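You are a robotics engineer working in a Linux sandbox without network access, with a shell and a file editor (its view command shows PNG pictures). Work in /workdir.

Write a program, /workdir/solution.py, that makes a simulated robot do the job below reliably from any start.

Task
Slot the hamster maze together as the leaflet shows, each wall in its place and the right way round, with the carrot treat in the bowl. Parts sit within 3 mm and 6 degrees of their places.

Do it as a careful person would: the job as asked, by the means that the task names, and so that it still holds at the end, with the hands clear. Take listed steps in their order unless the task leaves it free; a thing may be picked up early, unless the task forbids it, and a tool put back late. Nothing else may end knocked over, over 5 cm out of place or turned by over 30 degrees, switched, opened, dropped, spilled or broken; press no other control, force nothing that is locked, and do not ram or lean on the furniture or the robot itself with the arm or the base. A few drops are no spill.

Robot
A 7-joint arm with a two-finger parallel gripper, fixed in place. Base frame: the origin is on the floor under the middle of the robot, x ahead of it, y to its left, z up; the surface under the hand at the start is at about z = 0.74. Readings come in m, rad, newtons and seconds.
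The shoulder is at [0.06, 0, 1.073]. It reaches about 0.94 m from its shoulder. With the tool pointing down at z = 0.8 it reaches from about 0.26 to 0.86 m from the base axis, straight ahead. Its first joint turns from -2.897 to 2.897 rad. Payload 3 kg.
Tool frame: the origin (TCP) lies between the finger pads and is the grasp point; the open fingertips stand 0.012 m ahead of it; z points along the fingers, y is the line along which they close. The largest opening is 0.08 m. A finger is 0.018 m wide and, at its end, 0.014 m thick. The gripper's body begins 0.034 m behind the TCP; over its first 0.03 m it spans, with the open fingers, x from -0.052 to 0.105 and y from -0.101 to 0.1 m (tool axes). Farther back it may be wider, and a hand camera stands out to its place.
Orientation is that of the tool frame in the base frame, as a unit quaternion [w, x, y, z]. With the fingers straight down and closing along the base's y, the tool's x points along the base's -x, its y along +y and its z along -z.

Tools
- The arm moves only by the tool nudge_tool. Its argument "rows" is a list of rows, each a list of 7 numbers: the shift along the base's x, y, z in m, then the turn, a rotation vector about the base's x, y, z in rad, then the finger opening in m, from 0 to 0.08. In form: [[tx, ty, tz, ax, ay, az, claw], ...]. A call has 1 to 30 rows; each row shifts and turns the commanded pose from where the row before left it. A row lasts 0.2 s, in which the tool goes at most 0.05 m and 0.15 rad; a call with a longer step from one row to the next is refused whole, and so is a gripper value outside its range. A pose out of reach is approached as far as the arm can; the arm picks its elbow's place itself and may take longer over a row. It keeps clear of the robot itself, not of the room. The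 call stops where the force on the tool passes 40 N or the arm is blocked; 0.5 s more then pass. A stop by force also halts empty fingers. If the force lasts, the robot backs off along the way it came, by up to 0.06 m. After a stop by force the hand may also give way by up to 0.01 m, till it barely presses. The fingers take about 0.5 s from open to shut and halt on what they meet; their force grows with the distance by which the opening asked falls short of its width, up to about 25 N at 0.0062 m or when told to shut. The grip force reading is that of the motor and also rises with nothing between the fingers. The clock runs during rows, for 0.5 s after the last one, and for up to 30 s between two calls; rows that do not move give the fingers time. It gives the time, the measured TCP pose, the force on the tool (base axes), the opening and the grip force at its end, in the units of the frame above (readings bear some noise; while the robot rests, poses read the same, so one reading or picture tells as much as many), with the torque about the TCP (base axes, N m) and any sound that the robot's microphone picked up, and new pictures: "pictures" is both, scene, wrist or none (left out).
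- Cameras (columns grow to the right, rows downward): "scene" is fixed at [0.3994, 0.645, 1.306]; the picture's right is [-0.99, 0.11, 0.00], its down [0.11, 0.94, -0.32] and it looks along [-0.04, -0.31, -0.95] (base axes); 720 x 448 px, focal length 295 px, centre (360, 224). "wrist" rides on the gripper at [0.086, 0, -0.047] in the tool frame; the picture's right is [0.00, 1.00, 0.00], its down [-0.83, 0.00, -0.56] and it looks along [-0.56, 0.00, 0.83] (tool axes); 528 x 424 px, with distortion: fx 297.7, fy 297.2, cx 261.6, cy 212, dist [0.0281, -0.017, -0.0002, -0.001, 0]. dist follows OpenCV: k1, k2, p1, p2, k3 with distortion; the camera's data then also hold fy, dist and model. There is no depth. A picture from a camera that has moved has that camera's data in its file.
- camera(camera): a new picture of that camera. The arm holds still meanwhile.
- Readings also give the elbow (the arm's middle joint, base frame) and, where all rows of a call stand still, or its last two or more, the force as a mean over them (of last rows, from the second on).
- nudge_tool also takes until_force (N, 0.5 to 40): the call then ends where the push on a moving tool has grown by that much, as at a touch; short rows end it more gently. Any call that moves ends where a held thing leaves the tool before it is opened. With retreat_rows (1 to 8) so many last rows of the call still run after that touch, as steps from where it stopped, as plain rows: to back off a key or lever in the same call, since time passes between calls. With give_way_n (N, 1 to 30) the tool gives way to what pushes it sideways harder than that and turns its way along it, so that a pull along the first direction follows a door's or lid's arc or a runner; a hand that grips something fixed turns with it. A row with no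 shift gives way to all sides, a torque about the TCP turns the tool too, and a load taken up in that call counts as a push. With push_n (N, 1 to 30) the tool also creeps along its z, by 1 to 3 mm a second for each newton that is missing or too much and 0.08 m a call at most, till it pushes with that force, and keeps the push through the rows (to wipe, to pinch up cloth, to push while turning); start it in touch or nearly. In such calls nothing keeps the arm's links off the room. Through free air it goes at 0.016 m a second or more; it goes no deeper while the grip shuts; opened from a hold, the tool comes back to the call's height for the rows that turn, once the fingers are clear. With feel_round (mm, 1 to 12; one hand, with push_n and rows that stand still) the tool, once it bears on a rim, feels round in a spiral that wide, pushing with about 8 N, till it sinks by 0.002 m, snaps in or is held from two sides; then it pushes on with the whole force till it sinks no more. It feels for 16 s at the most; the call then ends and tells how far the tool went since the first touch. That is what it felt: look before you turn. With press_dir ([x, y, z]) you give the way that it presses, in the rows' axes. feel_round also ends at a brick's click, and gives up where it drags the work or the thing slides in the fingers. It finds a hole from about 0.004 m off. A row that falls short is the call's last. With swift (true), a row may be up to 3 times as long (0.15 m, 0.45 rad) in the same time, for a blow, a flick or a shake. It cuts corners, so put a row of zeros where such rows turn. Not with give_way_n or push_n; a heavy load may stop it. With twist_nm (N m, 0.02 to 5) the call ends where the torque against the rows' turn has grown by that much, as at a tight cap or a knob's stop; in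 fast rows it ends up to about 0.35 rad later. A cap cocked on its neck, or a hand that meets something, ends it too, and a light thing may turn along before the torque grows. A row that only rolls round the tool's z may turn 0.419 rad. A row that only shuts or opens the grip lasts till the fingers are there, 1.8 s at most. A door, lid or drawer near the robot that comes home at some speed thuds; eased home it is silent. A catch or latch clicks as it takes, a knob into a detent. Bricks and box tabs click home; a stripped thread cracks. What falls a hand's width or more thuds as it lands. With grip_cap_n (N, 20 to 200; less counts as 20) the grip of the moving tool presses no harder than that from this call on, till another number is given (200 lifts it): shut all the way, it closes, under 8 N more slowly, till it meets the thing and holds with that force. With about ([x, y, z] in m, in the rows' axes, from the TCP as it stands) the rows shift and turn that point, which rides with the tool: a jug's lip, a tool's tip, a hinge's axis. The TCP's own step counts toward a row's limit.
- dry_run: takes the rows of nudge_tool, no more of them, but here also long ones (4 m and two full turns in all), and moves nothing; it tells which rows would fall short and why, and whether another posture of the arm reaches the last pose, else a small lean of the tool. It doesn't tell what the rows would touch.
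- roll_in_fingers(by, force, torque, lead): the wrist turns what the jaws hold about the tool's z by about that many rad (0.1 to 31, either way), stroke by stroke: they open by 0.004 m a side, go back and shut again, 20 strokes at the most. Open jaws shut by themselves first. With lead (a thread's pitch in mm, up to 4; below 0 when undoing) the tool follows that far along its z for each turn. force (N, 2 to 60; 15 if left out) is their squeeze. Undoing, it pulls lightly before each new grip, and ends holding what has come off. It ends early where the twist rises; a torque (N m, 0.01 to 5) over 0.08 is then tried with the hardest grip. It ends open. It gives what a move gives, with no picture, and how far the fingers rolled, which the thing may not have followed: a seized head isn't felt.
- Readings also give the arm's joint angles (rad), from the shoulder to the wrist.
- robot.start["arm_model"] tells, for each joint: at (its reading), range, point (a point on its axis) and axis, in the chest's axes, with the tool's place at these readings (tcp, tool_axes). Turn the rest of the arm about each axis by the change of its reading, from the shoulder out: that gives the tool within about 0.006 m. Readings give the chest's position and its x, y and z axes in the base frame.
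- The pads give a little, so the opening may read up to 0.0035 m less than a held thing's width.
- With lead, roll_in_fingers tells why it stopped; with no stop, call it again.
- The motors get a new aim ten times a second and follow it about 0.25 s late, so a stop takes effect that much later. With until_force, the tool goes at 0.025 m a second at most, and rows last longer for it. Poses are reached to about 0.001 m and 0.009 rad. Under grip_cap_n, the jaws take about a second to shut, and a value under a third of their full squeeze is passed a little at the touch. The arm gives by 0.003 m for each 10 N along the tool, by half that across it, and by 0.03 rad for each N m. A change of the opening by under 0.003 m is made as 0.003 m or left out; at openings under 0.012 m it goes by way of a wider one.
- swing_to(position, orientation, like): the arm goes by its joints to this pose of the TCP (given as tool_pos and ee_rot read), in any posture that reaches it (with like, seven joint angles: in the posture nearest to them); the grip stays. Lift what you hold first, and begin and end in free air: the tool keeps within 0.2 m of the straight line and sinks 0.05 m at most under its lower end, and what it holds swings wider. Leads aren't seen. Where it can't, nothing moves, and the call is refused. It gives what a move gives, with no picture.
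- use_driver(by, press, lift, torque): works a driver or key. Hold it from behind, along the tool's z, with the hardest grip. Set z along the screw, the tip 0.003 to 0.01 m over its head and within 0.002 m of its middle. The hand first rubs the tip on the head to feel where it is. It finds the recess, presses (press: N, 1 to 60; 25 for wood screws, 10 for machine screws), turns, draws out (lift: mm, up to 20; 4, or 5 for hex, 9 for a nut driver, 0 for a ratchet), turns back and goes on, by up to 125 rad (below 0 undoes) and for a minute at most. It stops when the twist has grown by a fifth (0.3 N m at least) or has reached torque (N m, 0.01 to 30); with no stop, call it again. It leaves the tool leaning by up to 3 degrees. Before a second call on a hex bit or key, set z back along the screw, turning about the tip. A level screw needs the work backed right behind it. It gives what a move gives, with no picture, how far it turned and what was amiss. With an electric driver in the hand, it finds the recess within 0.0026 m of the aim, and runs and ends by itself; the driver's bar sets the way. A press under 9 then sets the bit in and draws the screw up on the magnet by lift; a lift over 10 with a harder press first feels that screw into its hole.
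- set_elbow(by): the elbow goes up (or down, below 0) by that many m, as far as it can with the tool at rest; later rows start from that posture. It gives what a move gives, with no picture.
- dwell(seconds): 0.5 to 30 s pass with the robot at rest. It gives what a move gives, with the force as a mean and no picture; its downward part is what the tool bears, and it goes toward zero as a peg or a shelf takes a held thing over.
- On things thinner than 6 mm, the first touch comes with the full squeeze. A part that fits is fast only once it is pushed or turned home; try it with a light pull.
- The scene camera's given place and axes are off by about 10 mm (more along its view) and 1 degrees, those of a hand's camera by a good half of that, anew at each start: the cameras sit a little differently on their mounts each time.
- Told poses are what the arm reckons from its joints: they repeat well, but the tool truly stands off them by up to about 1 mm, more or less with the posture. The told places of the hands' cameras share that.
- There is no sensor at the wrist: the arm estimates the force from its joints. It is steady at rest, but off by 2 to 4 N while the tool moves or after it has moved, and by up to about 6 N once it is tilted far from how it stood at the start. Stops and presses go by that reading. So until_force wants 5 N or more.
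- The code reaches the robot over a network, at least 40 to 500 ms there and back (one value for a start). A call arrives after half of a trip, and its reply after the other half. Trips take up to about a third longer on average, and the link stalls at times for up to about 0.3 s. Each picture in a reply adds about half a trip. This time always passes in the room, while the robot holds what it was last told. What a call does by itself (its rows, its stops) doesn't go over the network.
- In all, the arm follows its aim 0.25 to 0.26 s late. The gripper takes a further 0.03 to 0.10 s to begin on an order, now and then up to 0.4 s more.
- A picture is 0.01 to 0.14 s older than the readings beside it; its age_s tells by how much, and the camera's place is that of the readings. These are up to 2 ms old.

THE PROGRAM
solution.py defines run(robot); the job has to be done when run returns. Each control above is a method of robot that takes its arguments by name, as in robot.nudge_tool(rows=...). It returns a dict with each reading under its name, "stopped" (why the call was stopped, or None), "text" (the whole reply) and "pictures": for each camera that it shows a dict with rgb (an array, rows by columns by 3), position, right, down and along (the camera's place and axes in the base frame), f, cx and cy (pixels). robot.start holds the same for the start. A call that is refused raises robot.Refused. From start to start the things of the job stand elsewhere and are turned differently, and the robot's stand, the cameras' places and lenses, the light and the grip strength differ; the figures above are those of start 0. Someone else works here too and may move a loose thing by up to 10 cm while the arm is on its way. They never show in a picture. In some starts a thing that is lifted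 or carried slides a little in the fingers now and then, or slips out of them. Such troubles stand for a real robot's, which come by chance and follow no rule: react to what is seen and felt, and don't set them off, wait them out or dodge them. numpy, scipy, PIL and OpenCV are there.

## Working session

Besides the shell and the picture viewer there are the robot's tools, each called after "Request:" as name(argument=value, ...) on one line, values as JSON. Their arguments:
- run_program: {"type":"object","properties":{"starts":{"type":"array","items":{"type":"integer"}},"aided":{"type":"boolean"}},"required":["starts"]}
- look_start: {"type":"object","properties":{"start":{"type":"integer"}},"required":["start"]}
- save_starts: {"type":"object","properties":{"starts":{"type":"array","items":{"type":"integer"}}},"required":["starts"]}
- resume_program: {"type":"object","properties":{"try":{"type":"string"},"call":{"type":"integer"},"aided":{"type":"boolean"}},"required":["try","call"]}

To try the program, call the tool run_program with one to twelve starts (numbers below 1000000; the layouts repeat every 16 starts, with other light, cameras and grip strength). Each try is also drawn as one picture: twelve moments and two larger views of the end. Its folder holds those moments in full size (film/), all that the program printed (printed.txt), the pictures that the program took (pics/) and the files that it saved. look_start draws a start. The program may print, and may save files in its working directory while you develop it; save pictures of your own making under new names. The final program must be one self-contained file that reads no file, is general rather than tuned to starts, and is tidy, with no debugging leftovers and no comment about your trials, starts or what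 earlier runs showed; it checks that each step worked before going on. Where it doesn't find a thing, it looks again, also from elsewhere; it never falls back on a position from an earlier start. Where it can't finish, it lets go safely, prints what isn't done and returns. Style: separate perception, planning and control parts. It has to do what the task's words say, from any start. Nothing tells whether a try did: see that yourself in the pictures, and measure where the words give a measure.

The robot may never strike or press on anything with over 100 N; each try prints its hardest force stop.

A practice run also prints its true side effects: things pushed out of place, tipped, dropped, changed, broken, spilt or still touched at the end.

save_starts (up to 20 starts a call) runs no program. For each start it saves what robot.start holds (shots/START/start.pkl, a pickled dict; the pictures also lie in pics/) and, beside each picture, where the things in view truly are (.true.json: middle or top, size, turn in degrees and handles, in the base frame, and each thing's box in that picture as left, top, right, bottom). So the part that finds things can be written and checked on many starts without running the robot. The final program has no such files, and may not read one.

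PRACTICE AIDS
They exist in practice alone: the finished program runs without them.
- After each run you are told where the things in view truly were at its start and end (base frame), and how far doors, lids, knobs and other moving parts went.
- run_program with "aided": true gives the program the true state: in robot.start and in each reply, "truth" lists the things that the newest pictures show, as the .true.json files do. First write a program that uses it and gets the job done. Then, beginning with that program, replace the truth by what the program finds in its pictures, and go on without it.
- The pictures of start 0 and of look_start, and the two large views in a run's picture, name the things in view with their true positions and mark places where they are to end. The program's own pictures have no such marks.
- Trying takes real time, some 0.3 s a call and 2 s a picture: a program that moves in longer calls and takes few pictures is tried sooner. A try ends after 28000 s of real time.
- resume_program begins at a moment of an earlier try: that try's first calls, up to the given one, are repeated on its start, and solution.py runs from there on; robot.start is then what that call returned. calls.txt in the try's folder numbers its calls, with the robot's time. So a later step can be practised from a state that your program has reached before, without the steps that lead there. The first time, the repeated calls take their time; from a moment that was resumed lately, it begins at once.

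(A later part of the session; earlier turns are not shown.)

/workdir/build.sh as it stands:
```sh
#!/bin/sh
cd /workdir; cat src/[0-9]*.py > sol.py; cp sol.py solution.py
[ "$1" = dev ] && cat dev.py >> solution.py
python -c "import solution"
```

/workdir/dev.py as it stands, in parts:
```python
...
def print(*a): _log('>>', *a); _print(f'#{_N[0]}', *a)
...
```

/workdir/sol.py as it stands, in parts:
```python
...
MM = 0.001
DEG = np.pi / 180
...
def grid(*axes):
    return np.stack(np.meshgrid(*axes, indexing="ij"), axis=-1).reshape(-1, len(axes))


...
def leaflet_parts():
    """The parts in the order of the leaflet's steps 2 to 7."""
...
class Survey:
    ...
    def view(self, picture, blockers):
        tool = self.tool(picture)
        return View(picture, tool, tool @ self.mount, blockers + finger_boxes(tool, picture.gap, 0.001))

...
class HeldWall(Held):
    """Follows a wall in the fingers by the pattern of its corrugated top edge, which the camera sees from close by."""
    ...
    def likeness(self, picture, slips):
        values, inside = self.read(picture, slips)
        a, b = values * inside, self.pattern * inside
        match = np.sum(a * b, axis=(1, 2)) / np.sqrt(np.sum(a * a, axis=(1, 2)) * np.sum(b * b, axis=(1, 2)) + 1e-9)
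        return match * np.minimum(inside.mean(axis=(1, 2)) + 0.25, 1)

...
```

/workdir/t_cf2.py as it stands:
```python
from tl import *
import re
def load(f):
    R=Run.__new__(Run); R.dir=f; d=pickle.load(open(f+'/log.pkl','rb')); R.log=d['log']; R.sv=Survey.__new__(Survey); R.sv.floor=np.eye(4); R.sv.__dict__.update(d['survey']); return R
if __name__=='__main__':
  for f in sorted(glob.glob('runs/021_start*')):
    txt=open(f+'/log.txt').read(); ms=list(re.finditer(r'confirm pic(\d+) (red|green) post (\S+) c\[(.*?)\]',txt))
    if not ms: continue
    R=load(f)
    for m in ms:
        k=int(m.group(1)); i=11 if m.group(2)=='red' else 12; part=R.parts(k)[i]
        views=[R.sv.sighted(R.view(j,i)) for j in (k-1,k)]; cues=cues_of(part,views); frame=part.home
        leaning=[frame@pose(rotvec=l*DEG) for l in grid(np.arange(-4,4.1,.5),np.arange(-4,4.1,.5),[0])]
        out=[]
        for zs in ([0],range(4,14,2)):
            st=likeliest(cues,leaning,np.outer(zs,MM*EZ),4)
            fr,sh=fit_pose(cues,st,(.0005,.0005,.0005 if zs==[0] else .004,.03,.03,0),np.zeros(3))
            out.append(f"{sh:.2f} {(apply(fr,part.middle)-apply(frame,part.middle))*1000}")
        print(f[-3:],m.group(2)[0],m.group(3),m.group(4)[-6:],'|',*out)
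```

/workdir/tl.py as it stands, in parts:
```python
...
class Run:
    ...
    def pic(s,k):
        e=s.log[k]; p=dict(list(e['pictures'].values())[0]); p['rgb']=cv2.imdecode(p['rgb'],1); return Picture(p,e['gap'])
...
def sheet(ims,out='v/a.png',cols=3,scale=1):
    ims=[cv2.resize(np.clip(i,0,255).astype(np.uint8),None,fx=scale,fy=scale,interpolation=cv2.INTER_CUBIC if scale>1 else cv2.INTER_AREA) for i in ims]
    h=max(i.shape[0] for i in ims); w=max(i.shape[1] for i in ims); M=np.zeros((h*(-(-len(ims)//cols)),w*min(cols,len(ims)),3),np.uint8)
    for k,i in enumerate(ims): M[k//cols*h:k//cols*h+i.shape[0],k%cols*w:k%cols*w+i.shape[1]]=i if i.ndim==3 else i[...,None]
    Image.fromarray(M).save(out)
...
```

View /workdir/runs/052_start179/film.png

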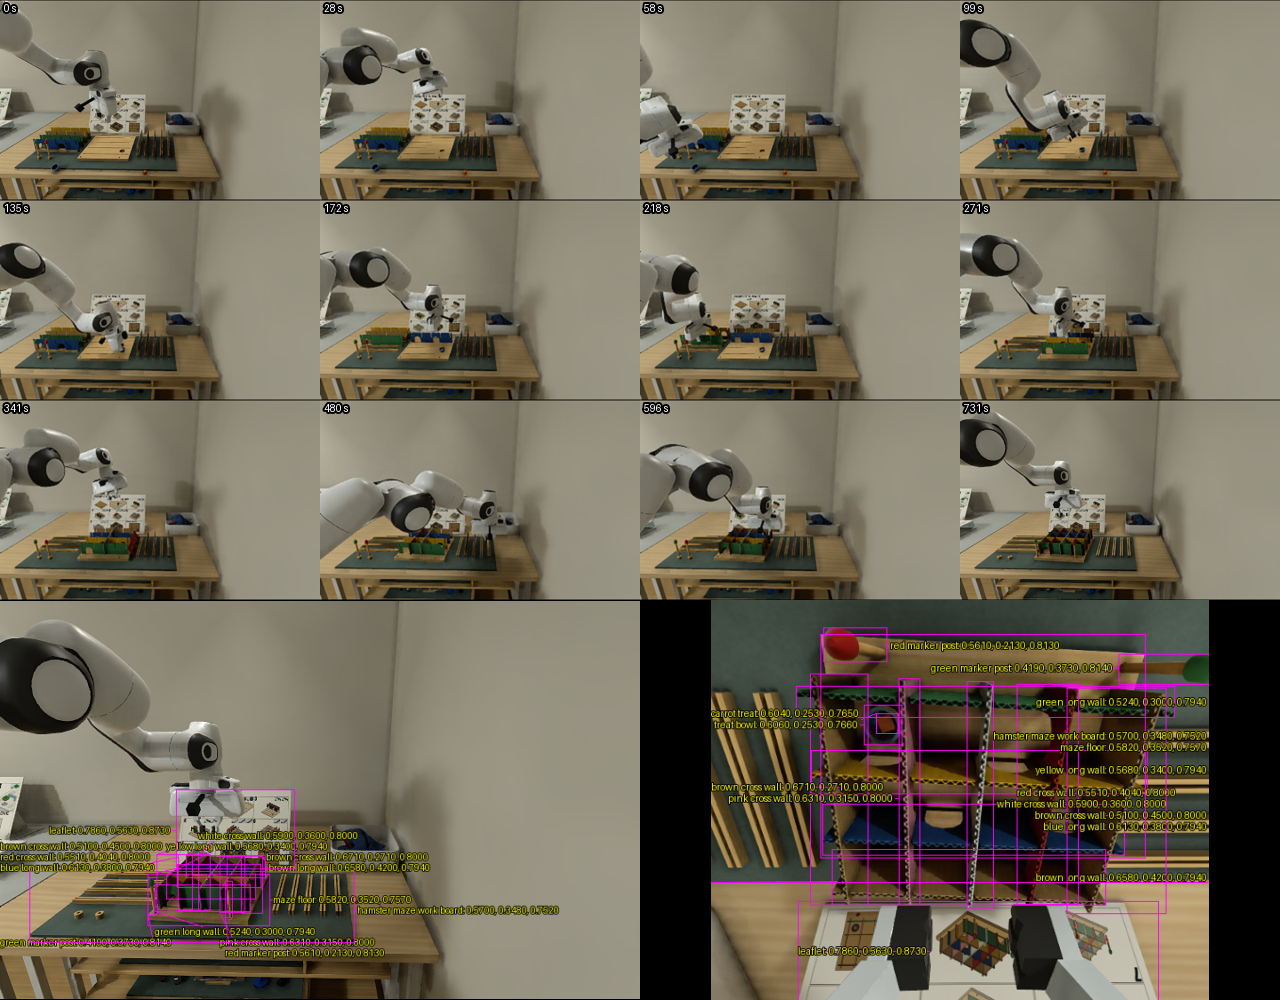

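```bash
cd /workdir; cp solution.py old/solution_plain_052.py; ./build.sh dev; cat lg.sh lq.sh
```

```text
#!/bin/bash
# lg.sh [try]: short log without moves
d=${1:+runs/$1}; d=${d:-$(ls -d runs/[01]* | tail -1)}
grep -v -E '^   #|^  pic|^  sight|^ overview|^  rises|^ in slot|^ confirm|^ search|^>> fit|^>> Not|^ take' $d/log.txt | sed -E 's/\.[0-9]+([] ])/\1/g; s/ +/ /g; s/ pitch -?0//g' | cut -c1-150
#!/bin/bash
# lq.sh try from to : compact log of one part (touches, rises, confirms)
sed -n "/== $2/,/== $3/p" runs/$1/log.txt | grep -E '^==|^>>|rises|confirm|take| rack|in slot|pressed|floor moved|found|locate|force|blocked|left the|heard' | sed -E 's/ q3 [-0-9.]+ (w[-0-9.,]+)?//; s/nudge //; s/ +/ /g' | cut -c1-150
```

Request:
run_program(starts=[179,184,185,186,187,188,189,190,191,192,193,194])

```text
start 179: the program ran to its end; ended at 595 s after 355 calls; force stops 0; side effects: none; picture: runs/053_start179/film.png
truly, at the start (base frame, m): green long wall middle [0.388, 0.566, 0.79], turned -45.0 degrees; yellow long wall middle [0.459, 0.637, 0.79], turned -45.0 degrees; blue long wall middle [0.353, 0.531, 0.79], turned -45.0 degrees; brown long wall middle [0.424, 0.602, 0.79], turned -45.0 degrees; brown cross wall middle [0.769, 0.193, 0.784], turned -45.0 degrees; red cross wall middle [0.832, 0.129, 0.784], turned -45.0 degrees; white cross wall middle [0.737, 0.225, 0.784], turned -45.0 degrees; pink cross wall middle [0.8, 0.161, 0.784], turned -45.0 degrees; brown cross wall middle [0.864, 0.098, 0.784], turned -45.0 degrees; green marker post middle [0.263, 0.522, 0.809], turned -45.0 degrees; red marker post middle [0.305, 0.479, 0.809], turned -45.0 degrees; treat bowl middle [0.311, 0.359, 0.758], turned -20.0 degrees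; carrot treat middle [0.624, 0.034, 0.747], turned -176.0 degrees; maze floor middle [0.595, 0.344, 0.757], turned -45.0 degrees; hamster maze work board middle [0.571, 0.349, 0.752], turned -45.0 degrees
truly, at the end (base frame, m): green long wall middle [0.538, 0.289, 0.794], turned -45.0 degrees; yellow long wall middle [0.581, 0.331, 0.794], turned -45.0 degrees; blue long wall middle [0.623, 0.374, 0.794], turned -45.0 degrees; brown long wall middle [0.666, 0.416, 0.794], turned -45.0 degrees; brown cross wall middle [0.517, 0.437, 0.8], turned -45.0 degrees; red cross wall middle [0.56, 0.395, 0.8], turned -45.0 degrees; white cross wall middle [0.602, 0.352, 0.8], turned -45.0 degrees; pink cross wall middle [0.645, 0.311, 0.8], turned -45.0 degrees; brown cross wall middle [0.687, 0.268, 0.8], turned -45.0 degrees; green marker post middle [0.429, 0.358, 0.814], turned -122.0 degrees; red marker post middle [0.581, 0.204, 0.813], turned -101.0 degrees; treat bowl middle [0.624, 0.245, 0.766], turned 16.0 degrees; carrot treat middle [0.623, 0.244, 0.765], turned -116.0 degrees; maze floor middle [0.595, 0.344, 0.757], turned -45.0 degrees; hamster maze work board middle [0.571, 0.349, 0.752], turned -45.0 degrees; leaflet middle [0.786, 0.563, 0.873], turned -45.0 degrees
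#39 bowl: it slipped out of the fingers
#355 The maze is complete.
calls [48, 25, 25, 21, 21, 21, 26, 21, 22, 22, 21, 22, 36] pics 124 real 840

start 184: the program ran to its end; ended at 677 s after 372 calls; force stops 1, the hardest at 40 N; side effects: none; picture: runs/053_start184/film.png
truly, at the start (base frame, m): green long wall middle [0.424, 0.531, 0.79], turned -45.0 degrees; yellow long wall middle [0.494, 0.602, 0.79], turned -45.0 degrees; blue long wall middle [0.388, 0.496, 0.79], turned -45.0 degrees; brown long wall middle [0.459, 0.566, 0.79], turned -45.0 degrees; brown cross wall middle [0.804, 0.158, 0.784], turned -45.0 degrees; red cross wall middle [0.868, 0.094, 0.784], turned -45.0 degrees; white cross wall middle [0.772, 0.19, 0.784], turned -45.0 degrees; pink cross wall middle [0.836, 0.126, 0.784], turned -45.0 degrees; brown cross wall middle [0.899, 0.062, 0.784], turned -45.0 degrees; green marker post middle [0.298, 0.486, 0.809], turned -45.0 degrees; red marker post middle [0.341, 0.444, 0.809], turned -45.0 degrees; treat bowl middle [0.346, 0.383, 0.762], turned 90.0 degrees; carrot treat middle [0.607, 0.127, 0.756], turned -9.0 degrees; maze floor middle [0.63, 0.309, 0.757], turned -45.0 degrees; hamster maze work board middle [0.606, 0.313, 0.752], turned -45.0 degrees
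truly, at the end (base frame, m): green long wall middle [0.574, 0.254, 0.794], turned -45.0 degrees; yellow long wall middle [0.617, 0.296, 0.794], turned -45.0 degrees; blue long wall middle [0.659, 0.339, 0.794], turned -45.0 degrees; brown long wall middle [0.702, 0.381, 0.794], turned -45.0 degrees; brown cross wall middle [0.723, 0.233, 0.8], turned -45.0 degrees; red cross wall middle [0.596, 0.36, 0.8], turned -45.0 degrees; white cross wall middle [0.638, 0.317, 0.8], turned -45.0 degrees; pink cross wall middle [0.681, 0.275, 0.8], turned -45.0 degrees; brown cross wall middle [0.553, 0.402, 0.8], turned -45.0 degrees; green marker post middle [0.464, 0.321, 0.813], turned -103.0 degrees; red marker post middle [0.617, 0.168, 0.813], turned -101.0 degrees; treat bowl middle [0.66, 0.21, 0.766], turned 135.0 degrees; carrot treat middle [0.661, 0.212, 0.765], turned -42.0 degrees; maze floor middle [0.63, 0.309, 0.757], turned -45.0 degrees; hamster maze work board middle [0.606, 0.313, 0.752], turned -45.0 degrees; leaflet middle [0.852, 0.479, 0.873], turned -49.0 degrees
#65 carrot: the carrot stood in the way of a finger
#145 green long wall: it slipped out of the fingers
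#249 brown cross wall: it slipped out of the fingers
#372 The maze is complete.
calls [28, 43, 22, 20, 41, 21, 25, 18, 39, 21, 21, 22, 26] pics 130 real 907

start 185: the program ran to its end; ended at 638 s after 323 calls; force stops 0; side effects: none; picture: runs/053_start185/film.png
truly, at the start (base frame, m): green long wall middle [0.317, 0.566, 0.79], turned -45.0 degrees; yellow long wall middle [0.388, 0.637, 0.79], turned -45.0 degrees; blue long wall middle [0.282, 0.531, 0.79], turned -45.0 degrees; brown long wall middle [0.353, 0.602, 0.79], turned -45.0 degrees; brown cross wall middle [0.698, 0.193, 0.784], turned -45.0 degrees; red cross wall middle [0.762, 0.129, 0.784], turned -45.0 degrees; white cross wall middle [0.666, 0.225, 0.784], turned -45.0 degrees; pink cross wall middle [0.73, 0.161, 0.784], turned -45.0 degrees; brown cross wall middle [0.793, 0.098, 0.784], turned -45.0 degrees; green marker post middle [0.192, 0.522, 0.809], turned -45.0 degrees; red marker post middle [0.235, 0.479, 0.809], turned -45.0 degrees; treat bowl middle [0.286, 0.403, 0.762], turned -91.0 degrees; carrot treat middle [0.572, 0.018, 0.747], turned -101.0 degrees; maze floor middle [0.524, 0.344, 0.757], turned -45.0 degrees; hamster maze work board middle [0.5, 0.349, 0.752], turned -45.0 degrees
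truly, at the end (base frame, m): green long wall middle [0.468, 0.289, 0.794], turned -45.0 degrees; yellow long wall middle [0.51, 0.331, 0.794], turned -45.0 degrees; blue long wall middle [0.553, 0.374, 0.794], turned -45.0 degrees; brown long wall middle [0.595, 0.416, 0.794], turned -45.0 degrees; brown cross wall middle [0.616, 0.268, 0.8], turned -45.0 degrees; red cross wall middle [0.489, 0.395, 0.8], turned -45.0 degrees; white cross wall middle [0.532, 0.352, 0.8], turned -45.0 degrees; pink cross wall middle [0.574, 0.31, 0.8], turned -45.0 degrees; brown cross wall middle [0.447, 0.437, 0.8], turned -45.0 degrees; green marker post middle [0.358, 0.357, 0.814], turned -123.0 degrees; red marker post middle [0.511, 0.204, 0.813], turned -122.0 degrees; treat bowl middle [0.553, 0.246, 0.766], turned -91.0 degrees; carrot treat middle [0.553, 0.247, 0.765], turned 127.0 degrees; maze floor middle [0.524, 0.344, 0.757], turned -45.0 degrees; hamster maze work board middle [0.5, 0.349, 0.752], turned -45.0 degrees; leaflet middle [0.733, 0.601, 0.873], turned -33.0 degrees
#323 The maze is complete.
calls [28, 24, 22, 21, 21, 22, 25, 21, 21, 22, 22, 22, 27] pics 112 real 892

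start 186: the program ran to its end; ended at 590 s after 347 calls; force stops 0; side effects: none; picture: runs/053_start186/film.png
truly, at the start (base frame, m): green long wall middle [0.353, 0.531, 0.79], turned -45.0 degrees; yellow long wall middle [0.424, 0.602, 0.79], turned -45.0 degrees; blue long wall middle [0.317, 0.496, 0.79], turned -45.0 degrees; brown long wall middle [0.388, 0.566, 0.79], turned -45.0 degrees; brown cross wall middle [0.733, 0.158, 0.784], turned -45.0 degrees; red cross wall middle [0.797, 0.094, 0.784], turned -45.0 degrees; white cross wall middle [0.701, 0.189, 0.784], turned -45.0 degrees; pink cross wall middle [0.765, 0.126, 0.784], turned -45.0 degrees; brown cross wall middle [0.829, 0.062, 0.784], turned -45.0 degrees; green marker post middle [0.228, 0.486, 0.809], turned -45.0 degrees; red marker post middle [0.27, 0.444, 0.809], turned -45.0 degrees; treat bowl middle [0.335, 0.339, 0.762], turned -148.0 degrees; carrot treat middle [0.53, 0.091, 0.756], turned -59.0 degrees; hamster maze work board middle [0.535, 0.313, 0.752], turned -45.0 degrees; maze floor middle [0.559, 0.309, 0.757], turned -45.0 degrees
truly, at the end (base frame, m): green long wall middle [0.503, 0.253, 0.794], turned -45.0 degrees; yellow long wall middle [0.546, 0.296, 0.794], turned -45.0 degrees; blue long wall middle [0.588, 0.338, 0.794], turned -45.0 degrees; brown long wall middle [0.631, 0.381, 0.794], turned -45.0 degrees; brown cross wall middle [0.652, 0.232, 0.8], turned -45.0 degrees; red cross wall middle [0.525, 0.359, 0.8], turned -45.0 degrees; white cross wall middle [0.567, 0.317, 0.8], turned -45.0 degrees; pink cross wall middle [0.61, 0.275, 0.8], turned -45.0 degrees; brown cross wall middle [0.482, 0.402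, 0.8], turned -45.0 degrees; green marker post middle [0.393, 0.321, 0.813], turned -122.0 degrees; red marker post middle [0.546, 0.168, 0.813], turned -103.0 degrees; treat bowl middle [0.589, 0.21, 0.766], turned -163.0 degrees; carrot treat middle [0.587, 0.212, 0.765], turned -50.0 degrees; maze floor middle [0.559, 0.309, 0.757], turned -45.0 degrees; hamster maze work board middle [0.535, 0.313, 0.752], turned -45.0 degrees; leaflet middle [0.793, 0.509, 0.873], turned -35.0 degrees
#347 The maze is complete.
calls [29, 22, 24, 22, 20, 22, 25, 18, 18, 22, 21, 22, 58] pics 120 real 857

start 187: the program ran to its end; ended at 635 s after 347 calls; force stops 0; side effects: none; picture: runs/053_start187/film.png
truly, at the start (base frame, m): green long wall middle [0.317, 0.566, 0.79], turned -45.0 degrees; yellow long wall middle [0.388, 0.637, 0.79], turned -45.0 degrees; blue long wall middle [0.282, 0.531, 0.79], turned -45.0 degrees; brown long wall middle [0.353, 0.602, 0.79], turned -45.0 degrees; brown cross wall middle [0.698, 0.193, 0.784], turned -45.0 degrees; red cross wall middle [0.762, 0.129, 0.784], turned -45.0 degrees; white cross wall middle [0.666, 0.225, 0.784], turned -45.0 degrees; pink cross wall middle [0.73, 0.161, 0.784], turned -45.0 degrees; brown cross wall middle [0.793, 0.098, 0.784], turned -45.0 degrees; green marker post middle [0.192, 0.522, 0.809], turned -45.0 degrees; red marker post middle [0.235, 0.479, 0.809], turned -45.0 degrees; treat bowl middle [0.256, 0.433, 0.762], turned -34.0 degrees; carrot treat middle [0.477, 0.153, 0.756], turned -30.0 degrees
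truly, at the end (base frame, m): green long wall middle [0.469, 0.288, 0.794], turned -45.0 degrees; yellow long wall middle [0.511, 0.331, 0.794], turned -45.0 degrees; blue long wall middle [0.553, 0.373, 0.794], turned -45.0 degrees; brown long wall middle [0.596, 0.416, 0.794], turned -45.0 degrees; brown cross wall middle [0.618, 0.267, 0.8], turned -45.0 degrees; red cross wall middle [0.49, 0.394, 0.8], turned -45.0 degrees; white cross wall middle [0.532, 0.352, 0.8], turned -45.0 degrees; pink cross wall middle [0.575, 0.31, 0.8], turned -45.0 degrees; brown cross wall middle [0.447, 0.437, 0.8], turned -45.0 degrees; green marker post middle [0.358, 0.356, 0.813], turned -119.0 degrees; red marker post middle [0.511, 0.204, 0.813], turned -124.0 degrees; treat bowl middle [0.553, 0.246, 0.766], turned -139.0 degrees; carrot treat middle [0.553, 0.245, 0.765], turned -44.0 degrees; maze floor middle [0.524, 0.344, 0.757], turned -45.0 degrees; hamster maze work board middle [0.5, 0.349, 0.752], turned -45.0 degrees; leaflet middle [0.767, 0.503, 0.873], turned -40.0 degrees
#347 The maze is complete.
calls [31, 25, 25, 21, 21, 19, 26, 21, 19, 22, 22, 33, 37] pics 118 real 879

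start 188: the program ran to its end; ended at 662 s after 359 calls; force stops 0; side effects: none; picture: runs/053_start188/film.png
truly, at the start (base frame, m): green long wall middle [0.353, 0.602, 0.79], turned -45.0 degrees; yellow long wall middle [0.424, 0.672, 0.79], turned -45.0 degrees; blue long wall middle [0.317, 0.566, 0.79], turned -45.0 degrees; brown long wall middle [0.388, 0.637, 0.79], turned -45.0 degrees; brown cross wall middle [0.733, 0.228, 0.784], turned -45.0 degrees; red cross wall middle [0.797, 0.165, 0.784], turned -45.0 degrees; white cross wall middle [0.701, 0.26, 0.784], turned -45.0 degrees; pink cross wall middle [0.765, 0.197, 0.784], turned -45.0 degrees; brown cross wall middle [0.829, 0.133, 0.784], turned -45.0 degrees; green marker post middle [0.228, 0.557, 0.809], turned -45.0 degrees; red marker post middle [0.27, 0.515, 0.809], turned -45.0 degrees; treat bowl middle [0.329, 0.421, 0.762], turned -71.0 degrees; carrot treat middle [0.537, 0.176, 0.756], turned 49.0 degrees; maze floor middle [0.559, 0.38, 0.757], turned -45.0 degrees; hamster maze work board middle [0.535, 0.384, 0.752], turned -45.0 degrees
truly, at the end (base frame, m): green long wall middle [0.503, 0.324, 0.794], turned -45.0 degrees; yellow long wall middle [0.546, 0.367, 0.794], turned -45.0 degrees; blue long wall middle [0.588, 0.409, 0.794], turned -45.0 degrees; brown long wall middle [0.631, 0.452, 0.794], turned -45.0 degrees; brown cross wall middle [0.652, 0.303, 0.8], turned -45.0 degrees; red cross wall middle [0.525, 0.43, 0.8], turned -45.0 degrees; white cross wall middle [0.568, 0.388, 0.8], turned -45.0 degrees; pink cross wall middle [0.61, 0.345, 0.8], turned -45.0 degrees; brown cross wall middle [0.482, 0.473, 0.8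], turned -45.0 degrees; green marker post middle [0.393, 0.392, 0.813], turned -122.0 degrees; red marker post middle [0.546, 0.239, 0.813], turned -122.0 degrees; treat bowl middle [0.589, 0.281, 0.766], turned -73.0 degrees; carrot treat middle [0.587, 0.282, 0.765], turned 41.0 degrees; maze floor middle [0.559, 0.38, 0.757], turned -45.0 degrees; hamster maze work board middle [0.535, 0.384, 0.752], turned -45.0 degrees; leaflet middle [0.772, 0.631, 0.873], turned -48.0 degrees
#139 green long wall: it slid in the fingers
#359 The maze is complete.
calls [31, 22, 24, 31, 50, 21, 25, 20, 21, 21, 21, 22, 26] pics 126 real 974

start 189: the program ran to its end; ended at 593 s after 329 calls; force stops 0; side effects: none; picture: runs/053_start189/film.png
truly, at the start (base frame, m): green long wall middle [0.625, 0.226, 0.79], turned -90.0 degrees; yellow long wall middle [0.725, 0.226, 0.79], turned -90.0 degrees; blue long wall middle [0.575, 0.226, 0.79], turned -90.0 degrees; brown long wall middle [0.675, 0.226, 0.79], turned -90.0 degrees; brown cross wall middle [0.63, -0.307, 0.784], turned -90.0 degrees; red cross wall middle [0.63, -0.397, 0.784], turned -90.0 degrees; white cross wall middle [0.63, -0.262, 0.784], turned -90.0 degrees; pink cross wall middle [0.63, -0.352, 0.784], turned -90.0 degrees; brown cross wall middle [0.63, -0.442, 0.784], turned -90.0 degrees; green marker post middle [0.505, 0.283, 0.809], turned -90.0 degrees; red marker post middle [0.505, 0.223, 0.809], turned -90.0 degrees; treat bowl middle [0.482, 0.169, 0.762], turned -143.0 degrees; carrot treat middle [0.418, -0.195, 0.747], turned 121.0 degrees; maze floor middle [0.614, -0.077, 0.757], turned -90.0 degrees; hamster maze work board middle [0.6, -0.057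, 0.752], turned -90.0 degrees
truly, at the end (base frame, m): green long wall middle [0.535, -0.076, 0.794], turned -90.0 degrees; yellow long wall middle [0.595, -0.076, 0.794], turned -90.0 degrees; blue long wall middle [0.655, -0.076, 0.794], turned -90.0 degrees; brown long wall middle [0.715, -0.076, 0.794], turned -90.0 degrees; brown cross wall middle [0.624, 0.044, 0.8], turned -90.0 degrees; red cross wall middle [0.625, -0.016, 0.8], turned -90.0 degrees; white cross wall middle [0.625, -0.076, 0.8], turned -90.0 degrees; pink cross wall middle [0.625, -0.136, 0.8], turned -90.0 degrees; brown cross wall middle [0.625, -0.196, 0.8], turned -90.0 degrees; green marker post middle [0.505, 0.049, 0.813], turned -165.0 degrees; red marker post middle [0.505, -0.167, 0.813], turned -169.0 degrees; treat bowl middle [0.565, -0.167, 0.766], turned -114.0 degrees; carrot treat middle [0.565, -0.167, 0.769], turned 161.0 degrees; maze floor middle [0.614, -0.077, 0.757], turned -90.0 degrees; hamster maze work board middle [0.6, -0.057, 0.752], turned -90.0 degrees; leaflet middle [0.923, -0.162, 0.873], turned -95.0 degrees
#329 The maze is complete.
calls [29, 25, 21, 22, 21, 22, 25, 21, 21, 18, 21, 22, 36] pics 115 real 848

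start 190: the program ran to its end; ended at 1475 s after 954 calls; force stops 1, the hardest at 40 N; side effects: none; picture: runs/053_start190/film.png
truly, at the start (base frame, m): green long wall middle [0.388, 0.496, 0.79], turned -45.0 degrees; yellow long wall middle [0.459, 0.566, 0.79], turned -45.0 degrees; blue long wall middle [0.353, 0.46, 0.79], turned -45.0 degrees; brown long wall middle [0.424, 0.531, 0.79], turned -45.0 degrees; brown cross wall middle [0.769, 0.122, 0.784], turned -45.0 degrees; red cross wall middle [0.832, 0.059, 0.784], turned -45.0 degrees; white cross wall middle [0.737, 0.154, 0.784], turned -45.0 degrees; pink cross wall middle [0.8, 0.091, 0.784], turned -45.0 degrees; brown cross wall middle [0.864, 0.027, 0.784], turned -45.0 degrees; green marker post middle [0.263, 0.451, 0.809], turned -45.0 degrees; red marker post middle [0.305, 0.409, 0.809], turned -45.0 degrees; treat bowl middle [0.321, 0.338, 0.762], turned -21.0 degrees; carrot treat middle [0.518, 0.069, 0.747], turned 143.0 degrees; maze floor middle [0.595, 0.274, 0.757], turned -45.0 degrees; hamster maze work board middle [0.571, 0.278, 0.752], turned -45.0 degrees
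truly, at the end (base frame, m): green long wall middle [0.536, 0.219, 0.794], turned -45.0 degrees; yellow long wall middle [0.577, 0.262, 0.794], turned -45.0 degrees; blue long wall middle [0.62, 0.305, 0.794], turned -45.0 degrees; brown long wall middle [0.66, 0.348, 0.8], turned -45.0 degrees; brown cross wall middle [0.767, 0.124, 0.784], turned -45.0 degrees; red cross wall middle [0.555, 0.325, 0.804], turned -44.0 degrees; white cross wall middle [0.598, 0.283, 0.803], turned -44.0 degrees; pink cross wall middle [0.799, 0.092, 0.784], turned -45.0 degrees; brown cross wall middle [0.863, 0.029, 0.784], turned -45.0 degrees; green marker post middle [0.261, 0.452, 0.809], turned -45.0 degrees; red marker post middle [0.304, 0.409, 0.809], turned -45.0 degrees; treat bowl middle [0.62, 0.177, 0.766], turned 13.0 degrees; carrot treat middle [0.619, 0.177, 0.765], turned 135.0 degrees; maze floor middle [0.591, 0.275, 0.757], turned -45.0 degrees; hamster maze work board middle [0.569, 0.279, 0.752], turned -45.0 degrees; leaflet middle [0.837, 0.446, 0.873], turned -46.0 degrees
#121 brown long wall: it slid in the fingers
#138 brown long wall: it slid in the fingers
#197 green long wall: it slid in the fingers
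#211 green long wall: it slid in the fingers
#235 green long wall: it slid in the fingers
#249 green long wall: it slid in the fingers
#272 green long wall: it slid in the fingers
#286 green long wall: it slid in the fingers
#311 green long wall: it slid in the fingers
#315 green long wall: it slipped out of the fingers
#369 yellow long wall: it slid in the fingers
#425 yellow long wall: it slid in the fingers
#520 white cross wall: it slid in the fingers
#597 white cross wall: it slid in the fingers
#759 red cross wall: it slid in the fingers
#815 red cross wall: it slid in the fingers
#870 red cross wall: it slid in the fingers
#951 red cross wall: the red cross wall was not found
#954 Not in place: red cross wall, brown cross wall, brown cross wall, pink cross wall, red post, green post.
calls [32, 26, 28, 79, 159, 130, 228, 248] pics 325 real 2689

start 191: the program ran to its end; ended at 691 s after 386 calls; force stops 0; side effects: none; picture: runs/053_start191/film.png
truly, at the start (base frame, m): green long wall middle [0.317, 0.566, 0.79], turned -45.0 degrees; yellow long wall middle [0.388, 0.637, 0.79], turned -45.0 degrees; blue long wall middle [0.282, 0.531, 0.79], turned -45.0 degrees; brown long wall middle [0.353, 0.602, 0.79], turned -45.0 degrees; brown cross wall middle [0.698, 0.193, 0.784], turned -45.0 degrees; red cross wall middle [0.762, 0.129, 0.784], turned -45.0 degrees; white cross wall middle [0.666, 0.225, 0.784], turned -45.0 degrees; pink cross wall middle [0.73, 0.161, 0.784], turned -45.0 degrees; brown cross wall middle [0.793, 0.098, 0.784], turned -45.0 degrees; green marker post middle [0.192, 0.522, 0.809], turned -45.0 degrees; red marker post middle [0.235, 0.479, 0.809], turned -45.0 degrees; treat bowl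 middle [0.214, 0.422, 0.762], turned -106.0 degrees; carrot treat middle [0.504, 0.159, 0.756], turned -145.0 degrees
truly, at the end (base frame, m): green long wall middle [0.468, 0.289, 0.794], turned -45.0 degrees; yellow long wall middle [0.511, 0.331, 0.794], turned -45.0 degrees; blue long wall middle [0.553, 0.373, 0.794], turned -45.0 degrees; brown long wall middle [0.596, 0.416, 0.794], turned -45.0 degrees; brown cross wall middle [0.448, 0.437, 0.8], turned -45.0 degrees; red cross wall middle [0.49, 0.394, 0.8], turned -45.0 degrees; white cross wall middle [0.532, 0.352, 0.8], turned -45.0 degrees; pink cross wall middle [0.574, 0.31, 0.8], turned -45.0 degrees; brown cross wall middle [0.617, 0.267, 0.8], turned -45.0 degrees; green marker post middle [0.358, 0.357, 0.813], turned -107.0 degrees; red marker post middle [0.511, 0.204, 0.813], turned -124.0 degrees; treat bowl middle [0.553, 0.246, 0.766], turned -135.0 degrees; carrot treat middle [0.552, 0.246, 0.765], turned -135.0 degrees; maze floor middle [0.524, 0.344, 0.757], turned -45.0 degrees; hamster maze work board middle [0.5, 0.349, 0.752], turned -45.0 degrees; leaflet middle [0.77, 0.561, 0.873], turned -62.0 degrees
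#263 pink cross wall: it slid in the fingers
#293 pink cross wall: it slid in the fingers
#386 The maze is complete.
calls [28, 25, 24, 20, 22, 21, 26, 19, 22, 22, 83, 22, 27] pics 133 real 1046

start 192: the program ran to its end; ended at 646 s after 360 calls; force stops 0; side effects: none; picture: runs/053_start192/film.png
truly, at the start (base frame, m): green long wall middle [0.317, 0.566, 0.79], turned -45.0 degrees; yellow long wall middle [0.388, 0.637, 0.79], turned -45.0 degrees; blue long wall middle [0.282, 0.531, 0.79], turned -45.0 degrees; brown long wall middle [0.353, 0.602, 0.79], turned -45.0 degrees; brown cross wall middle [0.698, 0.193, 0.784], turned -45.0 degrees; red cross wall middle [0.762, 0.129, 0.784], turned -45.0 degrees; white cross wall middle [0.666, 0.225, 0.784], turned -45.0 degrees; pink cross wall middle [0.73, 0.161, 0.784], turned -45.0 degrees; brown cross wall middle [0.793, 0.098, 0.784], turned -45.0 degrees; green marker post middle [0.192, 0.522, 0.809], turned -45.0 degrees; red marker post middle [0.235, 0.479, 0.809], turned -45.0 degrees; treat bowl middle [0.281, 0.344, 0.762], turned 171.0 degrees; carrot treat middle [0.507, 0.158, 0.756], turned -131.0 degrees; maze floor middle [0.524, 0.344, 0.757], turned -45.0 degrees; hamster maze work board middle [0.5, 0.349, 0.752], turned -45.0 degrees
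truly, at the end (base frame, m): green long wall middle [0.469, 0.289, 0.794], turned -45.0 degrees; yellow long wall middle [0.511, 0.331, 0.794], turned -45.0 degrees; blue long wall middle [0.554, 0.374, 0.794], turned -45.0 degrees; brown long wall middle [0.596, 0.416, 0.794], turned -45.0 degrees; brown cross wall middle [0.617, 0.268, 0.8], turned -45.0 degrees; red cross wall middle [0.49, 0.395, 0.8], turned -45.0 degrees; white cross wall middle [0.533, 0.352, 0.8], turned -45.0 degrees; pink cross wall middle [0.575, 0.31, 0.8], turned -45.0 degrees; brown cross wall middle [0.448, 0.437, 0.8], turned -45.0 degrees; green marker post middle [0.358, 0.356, 0.813], turned -124.0 degrees; red marker post middle [0.511, 0.204, 0.813], turned -122.0 degrees; treat bowl middle [0.553, 0.245, 0.766], turned 160.0 degrees; carrot treat middle [0.553, 0.247, 0.765], turned -135.0 degrees; maze floor middle [0.524, 0.344, 0.757], turned -45.0 degrees; hamster maze work board middle [0.5, 0.349, 0.752], turned -45.0 degrees; leaflet middle [0.764, 0.547, 0.873], turned -47.0 degrees
#227 brown cross wall: it slid in the fingers
#360 The maze is complete.
calls [28, 25, 28, 21, 21, 25, 25, 22, 52, 22, 21, 19, 27] pics 125 real 978

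start 193: the program ran to its end; ended at 622 s after 362 calls; force stops 0; side effects: none; picture: runs/053_start193/film.png
truly, at the start (base frame, m): green long wall middle [0.388, 0.637, 0.79], turned -45.0 degrees; yellow long wall middle [0.459, 0.708, 0.79], turned -45.0 degrees; blue long wall middle [0.353, 0.602, 0.79], turned -45.0 degrees; brown long wall middle [0.424, 0.672, 0.79], turned -45.0 degrees; brown cross wall middle [0.769, 0.264, 0.784], turned -45.0 degrees; red cross wall middle [0.832, 0.2, 0.784], turned -45.0 degrees; white cross wall middle [0.737, 0.296, 0.784], turned -45.0 degrees; pink cross wall middle [0.8, 0.232, 0.784], turned -45.0 degrees; brown cross wall middle [0.864, 0.168, 0.784], turned -45.0 degrees; green marker post middle [0.263, 0.593, 0.809], turned -45.0 degrees; red marker post middle [0.305, 0.55, 0.809], turned -45.0 degrees; treat bowl middle [0.296, 0.435, 0.753], turned 35.0 degrees; carrot treat middle [0.61, 0.161, 0.756], turned 6.0 degrees
truly, at the end (base frame, m): green long wall middle [0.539, 0.359, 0.794], turned -45.0 degrees; yellow long wall middle [0.581, 0.402, 0.794], turned -45.0 degrees; blue long wall middle [0.624, 0.444, 0.794], turned -45.0 degrees; brown long wall middle [0.666, 0.487, 0.794], turned -45.0 degrees; brown cross wall middle [0.518, 0.508, 0.8], turned -45.0 degrees; red cross wall middle [0.56, 0.465, 0.8], turned -45.0 degrees; white cross wall middle [0.603, 0.423, 0.8], turned -45.0 degrees; pink cross wall middle [0.645, 0.381, 0.8], turned -45.0 degrees; brown cross wall middle [0.687, 0.339, 0.8], turned -45.0 degrees; green marker post middle [0.429, 0.427, 0.814], turned -124.0 degrees; red marker post middle [0.581, 0.274, 0.813], turned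 -103.0 degrees; treat bowl middle [0.624, 0.316, 0.766], turned 19.0 degrees; carrot treat middle [0.623, 0.317, 0.765], turned 43.0 degrees; maze floor middle [0.595, 0.415, 0.757], turned -45.0 degrees; hamster maze work board middle [0.571, 0.419, 0.752], turned -45.0 degrees; leaflet middle [0.793, 0.677, 0.873], turned -38.0 degrees
#242 brown cross wall: it slipped out of the fingers
#362 The maze is complete.
calls [28, 26, 24, 21, 21, 48, 22, 21, 37, 21, 22, 19, 27] pics 126 real 946

start 194: the program ran to its end; ended at 556 s after 341 calls; force stops 0; side effects: none; picture: runs/053_start194/film.png
truly, at the start (base frame, m): green long wall middle [0.575, 0.176, 0.79], turned -90.0 degrees; yellow long wall middle [0.675, 0.176, 0.79], turned -90.0 degrees; blue long wall middle [0.525, 0.176, 0.79], turned -90.0 degrees; brown long wall middle [0.625, 0.176, 0.79], turned -90.0 degrees; brown cross wall middle [0.58, -0.357, 0.784], turned -90.0 degrees; red cross wall middle [0.58, -0.447, 0.784], turned -90.0 degrees; white cross wall middle [0.58, -0.312, 0.784], turned -90.0 degrees; pink cross wall middle [0.58, -0.402, 0.784], turned -90.0 degrees; brown cross wall middle [0.58, -0.492, 0.784], turned -90.0 degrees; green marker post middle [0.455, 0.233, 0.809], turned -90.0 degrees; red marker post middle [0.455, 0.173, 0.809], turned -90.0 degrees; treat bowl middle [0.369, 0.029, 0.753], turned -140.0 degrees; hamster maze work board middle [0.55, -0.107, 0.752], turned -90.0 degrees; maze floor middle [0.564, -0.127, 0.757], turned -90.0 degrees
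truly, at the end (base frame, m): green long wall middle [0.486, -0.127, 0.794], turned -90.0 degrees; yellow long wall middle [0.546, -0.127, 0.794], turned -90.0 degrees; blue long wall middle [0.606, -0.127, 0.794], turned -90.0 degrees; brown long wall middle [0.666, -0.127, 0.794], turned -90.0 degrees; brown cross wall middle [0.576, -0.007, 0.8], turned -90.0 degrees; red cross wall middle [0.576, -0.067, 0.8], turned -90.0 degrees; white cross wall middle [0.576, -0.127, 0.8], turned -90.0 degrees; pink cross wall middle [0.576, -0.187, 0.8], turned -90.0 degrees; brown cross wall middle [0.576, -0.247, 0.8], turned -90.0 degrees; green marker post middle [0.455, -0.001, 0.814], turned -167.0 degrees; red marker post middle [0.455, -0.217, 0.813], turned -167.0 degrees; treat bowl middle [0.515, -0.216, 0.766], turned -140.0 degrees; carrot treat middle [0.515, -0.217, 0.765], turned 0.0 degrees; maze floor middle [0.564, -0.127, 0.757], turned -90.0 degrees; hamster maze work board middle [0.55, -0.107, 0.752], turned -90.0 degrees; leaflet middle [0.888, -0.159, 0.873], turned -100.0 degrees
#341 The maze is complete.
calls [27, 25, 28, 28, 18, 19, 25, 21, 21, 21, 22, 32, 30] pics 117 real 828
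```

```bash
cd /workdir; grep -E "measure|^==|^>>| take| rack" runs/053_start190/log.txt | sed -E 's/ +/ /g' | cut -c1-110 | head -70; grep -n "^class Held" -A0 src/40_parts.py
```

```text
== bowl (call 24)
 take c[-238.9 -148.1 -2. ] yaw 0.0 roll 0.0 pitch -0.0 hold [ 0. 0. 26.5] lean -0 
 pic17 measure True slid [-0.9 0.7 0.3] [ 0.1 -0.3 -0. ]
 pic18 measure True slid [-0.5 1.1 0.1] [-0.3 -0.3 0. ]
 pic19 measure True slid [-0.6 1.1 0.1] [-0.3 -0.3 0. ]
== carrot (call 56)
 take c[ 90.7 -198.2 -17.6] yaw 5.5 roll 0.0 pitch -0.0 hold [ 0. 0. 12.5] lean -0 
== blue long wall (call 82)
 take c[-302.6 -39. 25. ] yaw 0.0 roll 0.0 pitch -0.0 hold [40. 0. 62.] lean -0 
 pic34 measure True slid [0. 0. 0.] [0. 0. 0.]
 pic35 measure True slid [-0.1 0. -0. ] [ 0. -0. 0.]
 pic36 measure True slid [-0.1 0. -0.1] [ 0. -0.1 0. ]
 pic37 measure True slid [-0.2 0. -0.2] [ 0. -0.2 0. ]
 pic38 measure True slid [-0.2 0. -0.3] [ 0. -0.2 0. ]
== brown long wall (call 110)
 take c[-302.6 61. 25. ] yaw 0.0 roll 0.0 pitch -0.0 hold [ 0. 0. 62.] lean -0 
 pic42 measure True slid [3. 0. 0.4] [0. 1.5 0. ]
 pic43 measure False slid [3. 0. 0.4] [0. 1.5 0. ]
>> brown long wall: it slid in the fingers
 rack
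 pic45 measure True slid [ 0.1 0. -0. ] [0. 0.1 0. ]
 pic46 measure True slid [ 0.1 0. -0. ] [0. 0.1 0. ]
 pic47 measure True slid [ 0.1 0. -0. ] [0. 0.1 0. ]
 pic48 measure True slid [-0. 0. 0.] [0. 0.1 0. ]
 pic49 measure False slid [-0. 0. 0.] [0. 0.1 0. ]
>> brown long wall: it slid in the fingers
 take c[-305.2 61. 25. ] yaw 0.0 roll 0.0 pitch -0.0 hold [ 0. 0. 62.] lean -0 
 pic56 measure True slid [ 0.1 0. -0. ] [0. 0.1 0. ]
 pic57 measure True slid [ 0.1 0. -0. ] [0. 0.1 0. ]
 pic58 measure True slid [ 0.1 0. -0. ] [0. 0.1 0. ]
 pic59 measure True slid [ 0.1 0. -0. ] [0. 0.1 0. ]
 pic60 measure True slid [ 0.2 0. -0. ] [0. 0.2 0. ]
 pic61 measure True slid [ 0.2 0. -0. ] [0. 0.2 0. ]
 pic62 measure True slid [ 0.2 0. -0. ] [0. 0.2 0. ]
 pic63 measure True slid [ 0.2 0. -0. ] [0. 0.2 0. ]
 pic64 measure True slid [ 0.3 0. -0. ] [0. 0.3 0. ]
 pic65 measure True slid [ 0.2 0. -0. ] [0. 0.3 0. ]
== green long wall (call 189)
 take c[-302.7 11. 25. ] yaw 0.0 roll 0.0 pitch -0.0 hold [ 0. 0. 62.] lean -0 
 pic69 measure False slid [0. 0. 0.] [0. 0. 0.]
>> green long wall: it slid in the fingers
 rack
 pic71 measure True slid [0. 0. 0.] [0. 0. 0.]
 pic72 measure True slid [0. 0. 0.] [0. 0. 0.]
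 pic73 measure True slid [0. 0. 0.] [0. 0. 0.]
 pic74 measure False slid [0. 0. 0.] [0. 0. 0.]
>> green long wall: it slid in the fingers
 take c[-302.9 11. 25. ] yaw 0.0 roll 0.0 pitch -0.0 hold [ 0. 0. 62.] lean -0 
 pic81 measure True slid [3.8 0. 0.7] [0. 2. 0.]
 pic82 measure False slid [3.8 0. 0.7] [0. 2. 0.]
>> green long wall: it slid in the fingers
 rack
 pic84 measure True slid [-0. 0. 0.] [0. 0. 0.]
 pic85 measure True slid [-0. 0. 0.] [0. 0. 0.]
 pic86 measure True slid [-0. 0. 0.] [0. 0. 0.]
 pic87 measure False slid [-0. 0. 0.] [0. 0. 0.]
>> green long wall: it slid in the fingers
 take c[-304.9 11. 25. ] yaw 0.0 roll 0.0 pitch -0.0 hold [ 0. 0. 62.] lean -0 
 pic94 measure False slid [0. 0. 0.] [0. 0. 0.]
>> green long wall: it slid in the fingers
 rack
 pic96 measure True slid [0. 0. 0.] [0. 0. 0.]
 pic97 measure True slid [0. 0. 0.] [0. 0. 0.]
 pic98 measure True slid [0. 0. 0.] [0. 0. 0.]
 pic99 measure False slid [0. 0. 0.] [0. 0. 0.]
>> green long wall: it slid in the fingers
 take c[-302.9 11. 25. ] yaw 0.0 roll 0.0 pitch -0.0 hold [ 0. 0. 62.] lean -0 
 pic106 measure True slid [3.6 0. 0.4] [0. 2.1 0. ]
 pic107 measure False slid [3.6 0. 0.4] [0. 2.1 0. ]
>> green long wall: it slid in the fingers
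425:class Held:
--
441:class HeldRound(Held):
--
461:class HeldWall(Held):
```

```bash
cd /workdir; sed -n '/^class Held:/,$p' src/40_parts.py
```

```text
class Held:
    """A part in the fingers. `in_hand` is its pose in the tool frame, `sag` the room it needs below if it slides."""

    def __init__(self, part, in_hand):
        self.part, self.sag = part, part.sag
        self.in_hand = self.gripped = in_hand
        self.pivot = inverse(self.gripped)[:3, 3]

    def slid(self, along, up, turn):
        return self.gripped @ pose(self.pivot + (along, 0, up), turn * EY) @ pose(-self.pivot)

    def measure(self, view):
        """Brings `in_hand` up to date. Returns False if the part has moved too far to be followed."""
        return True


class HeldRound(Held):
    """Follows a bowl or a post in the fingers by its edges."""

    def measure(self, view):
        def fit(starts, spread):
            return fit_pose(cues, [view.tool @ start for start in starts], spread, self.pivot)

        cues = cues_of(self.part, [view])
        turns = np.arange(-9, 10, 3) if isinstance(self.part, Post) else (-8, 0, 8)
        frame, share = fit([self.gripped], (0.0007, 0.0003, 0.0007, 0.01, 0.01, 0))
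        if share < 0.75:
            starts = [self.slid(0, up * MM, turn * DEG) for up in range(-15, 4, 3) for turn in turns]
            moved = fit([self.in_hand] + starts, (0.0015, 0.0003, 0.0015, 0.01, 0.03, 0))
            if moved[1] > share + 0.1:
                frame, share = moved
        if share > 0.3:
            self.in_hand = inverse(view.tool) @ frame
        return True


class HeldWall(Held):
    """Follows a wall in the fingers by the pattern of its corrugated top edge, which the camera sees from close by."""

    def __init__(self, part, in_hand, view):
        super().__init__(part, in_hand)
        shape = part.shape
        self.camera = inverse(view.tool) @ view.eye
        xs = np.arange(-shape.half + 0.003, shape.half - 0.003, 0.0004)
        self.strip = np.stack(np.meshgrid(xs, np.array([-1.1, 0, 1.1]) * MM, shape.height), axis=-1)[:, :, 0]
        pixels = view.picture.project(self.camera, apply(self.gripped, self.strip))
        keep = view.picture.contains(pixels[1], 6) & (np.abs(xs - self.pivot[0]) > 0.014)
        if shape is LONG:
            keep &= np.min(np.abs(xs[:, None] - shape.slots), axis=1) > 0.006
        self.strip = self.strip[:, keep]
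        self.slip = np.zeros(3)
        self.pattern = self.read(view.picture, self.slip[None])[0][0]

    def read(self, picture, slips):
        """The top edge's pattern for each slip (along, up, turn), and where it lies in the picture."""
        x, y, z = np.moveaxis(self.strip - self.pivot, -1, 0)
        along, up, turn = slips.T[..., None, None]
        cos, sin = np.cos(turn), np.sin(turn)
        points = np.stack(np.broadcast_arrays(along + cos * x + sin * z, y, up - sin * x + cos * z), axis=-1)
        pixels = picture.project(self.camera, apply(self.gripped, points + self.pivot))
        grey = np.log(cv2.GaussianBlur(picture.rgb.sum(axis=2), (0, 0), 1.0) + 20)
        values = sample(grey, pixels.reshape(len(slips), -1, 2)).reshape(pixels.shape[:-1])
        return values - ndimage.gaussian_filter1d(values, 12, axis=2), picture.contains(pixels)

    def likeness(self, picture, slips):
        values, inside = self.read(picture, slips)
        a, b = values * inside, self.pattern * inside
        match = np.sum(a * b, axis=(1, 2)) / np.sqrt(np.sum(a * a, axis=(1, 2)) * np.sum(b * b, axis=(1, 2)) + 1e-9)
        return match * np.minimum(inside.mean(axis=(1, 2)) + 0.25, 1)

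    def measure(self, view):
        def best(slips):
            likeness = self.likeness(view.picture, slips)
            score = likeness - np.minimum(0.03 * np.linalg.norm(slips[:, :2], axis=1) / MM, 0.06)
            return slips[np.argmax(score)], likeness[np.argmax(score)]

        slip, likeness = best(np.vstack([grid([0], [0], np.arange(-6, 6, 0.1) * DEG), self.slip]))
        for scale in (0.4, 0.3, 0.3, 0.2, 0.1, 0.05):
            slip, likeness = best(slip + scale * grid(*[np.arange(-2, 3)] * 3) * (MM, MM, DEG))
        if likeness < 0.75 or np.abs(slip[:2]).max() > 0.002:
            self.sag = 0.12
            return False
        self.slip, self.in_hand = slip, self.slid(*slip)
        return True


def follow(part, view):
    """Begins to follow a part that has just been gripped, as far as the camera can see it.

    A post that is gripped by its neck needs no following, as its head keeps it from sliding.
    """
    in_hand = clamped(part, inverse(view.tool) @ part.frame)
    by_neck = isinstance(part, Post) and view.picture.gap < POST_RADIUS + POST_HEAD_RADIUS
    if by_neck or isinstance(part, Carrot) or not in_sight(part, inverse(in_hand)):
        return Held(part, in_hand)
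    return HeldWall(part, in_hand, view) if isinstance(part, Wall) else HeldRound(part, in_hand)


def in_sight(part, hold):
    """Whether the camera has a good view of a wall's top edge or a post's shaft, when the part is held like this."""
    if isinstance(part, Wall):
        return abs(hold[2, 0]) < 5 * DEG and hold[0, 3] * hold[0, 0] < 0.062
    return not isinstance(part, Post) or hold[2, 0] < 5 * DEG
```

```bash
cd /workdir; cat > t_sl.py <<'E'
from t_cf2 import *
def tracker(R,k0,k):
    name,in_hand=R.log[k]['held']; part=[p for p in leaflet_parts() if p.name==name][0]
    return HeldWall(part,in_hand,R.view(k0))
if __name__=='__main__':
  R=load('runs/053_start190'); ims=[]
  for k0,ks in ((41,(42,43)),(68,(69,)),(70,(71,73,74)),(80,(81,82))):
    h=tracker(R,k0,k0+1); ims.append(R.pic(k0).rgb)
    for k in ks:
        p=R.pic(k); G=grid(np.arange(-6,6.1,.5)*MM,np.arange(-10,2.1,1)*MM,np.arange(-6,6.1,1)*DEG); L=h.likeness(p,G)
        T=grid([0],[0],np.arange(-6,6,.1)*DEG); LT=h.likeness(p,T)
        print(k0,k,'zero %.2f'%h.likeness(p,np.zeros((1,3)))[0],'turn %.2f at %.1f'%(LT.max(),T[LT.argmax(),2]/DEG),'best %.2f'%L.max(),G[L.argmax()]/(MM,MM,DEG)); ims.append(p.rgb)
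  sheet(ims,cols=4,scale=.8)
E
python t_sl.py
```

```text
41 42 zero 0.63 turn 0.64 at -0.1 best 0.74 [ 1.5  0.  -1. ]
41 43 zero 0.61 turn 0.62 at -0.1 best 0.71 [ 1.5  0.  -1. ]
68 69 zero 0.48 turn 0.49 at -0.2 best 0.66 [ 2.5 -1.  -3. ]
70 71 zero 0.98 turn 0.98 at -0.0 best 0.98 [0. 0. 0.]
70 73 zero 0.99 turn 0.99 at -0.0 best 0.99 [0. 0. 0.]
70 74 zero 0.50 turn 0.51 at 0.1 best 0.68 [-2.5  1.   3. ]
80 81 zero 0.64 turn 0.64 at -0.1 best 0.71 [ 1.5 -1.  -2. ]
80 82 zero 0.59 turn 0.59 at -0.0 best 0.63 [ 1.5 -1.  -2. ]
```

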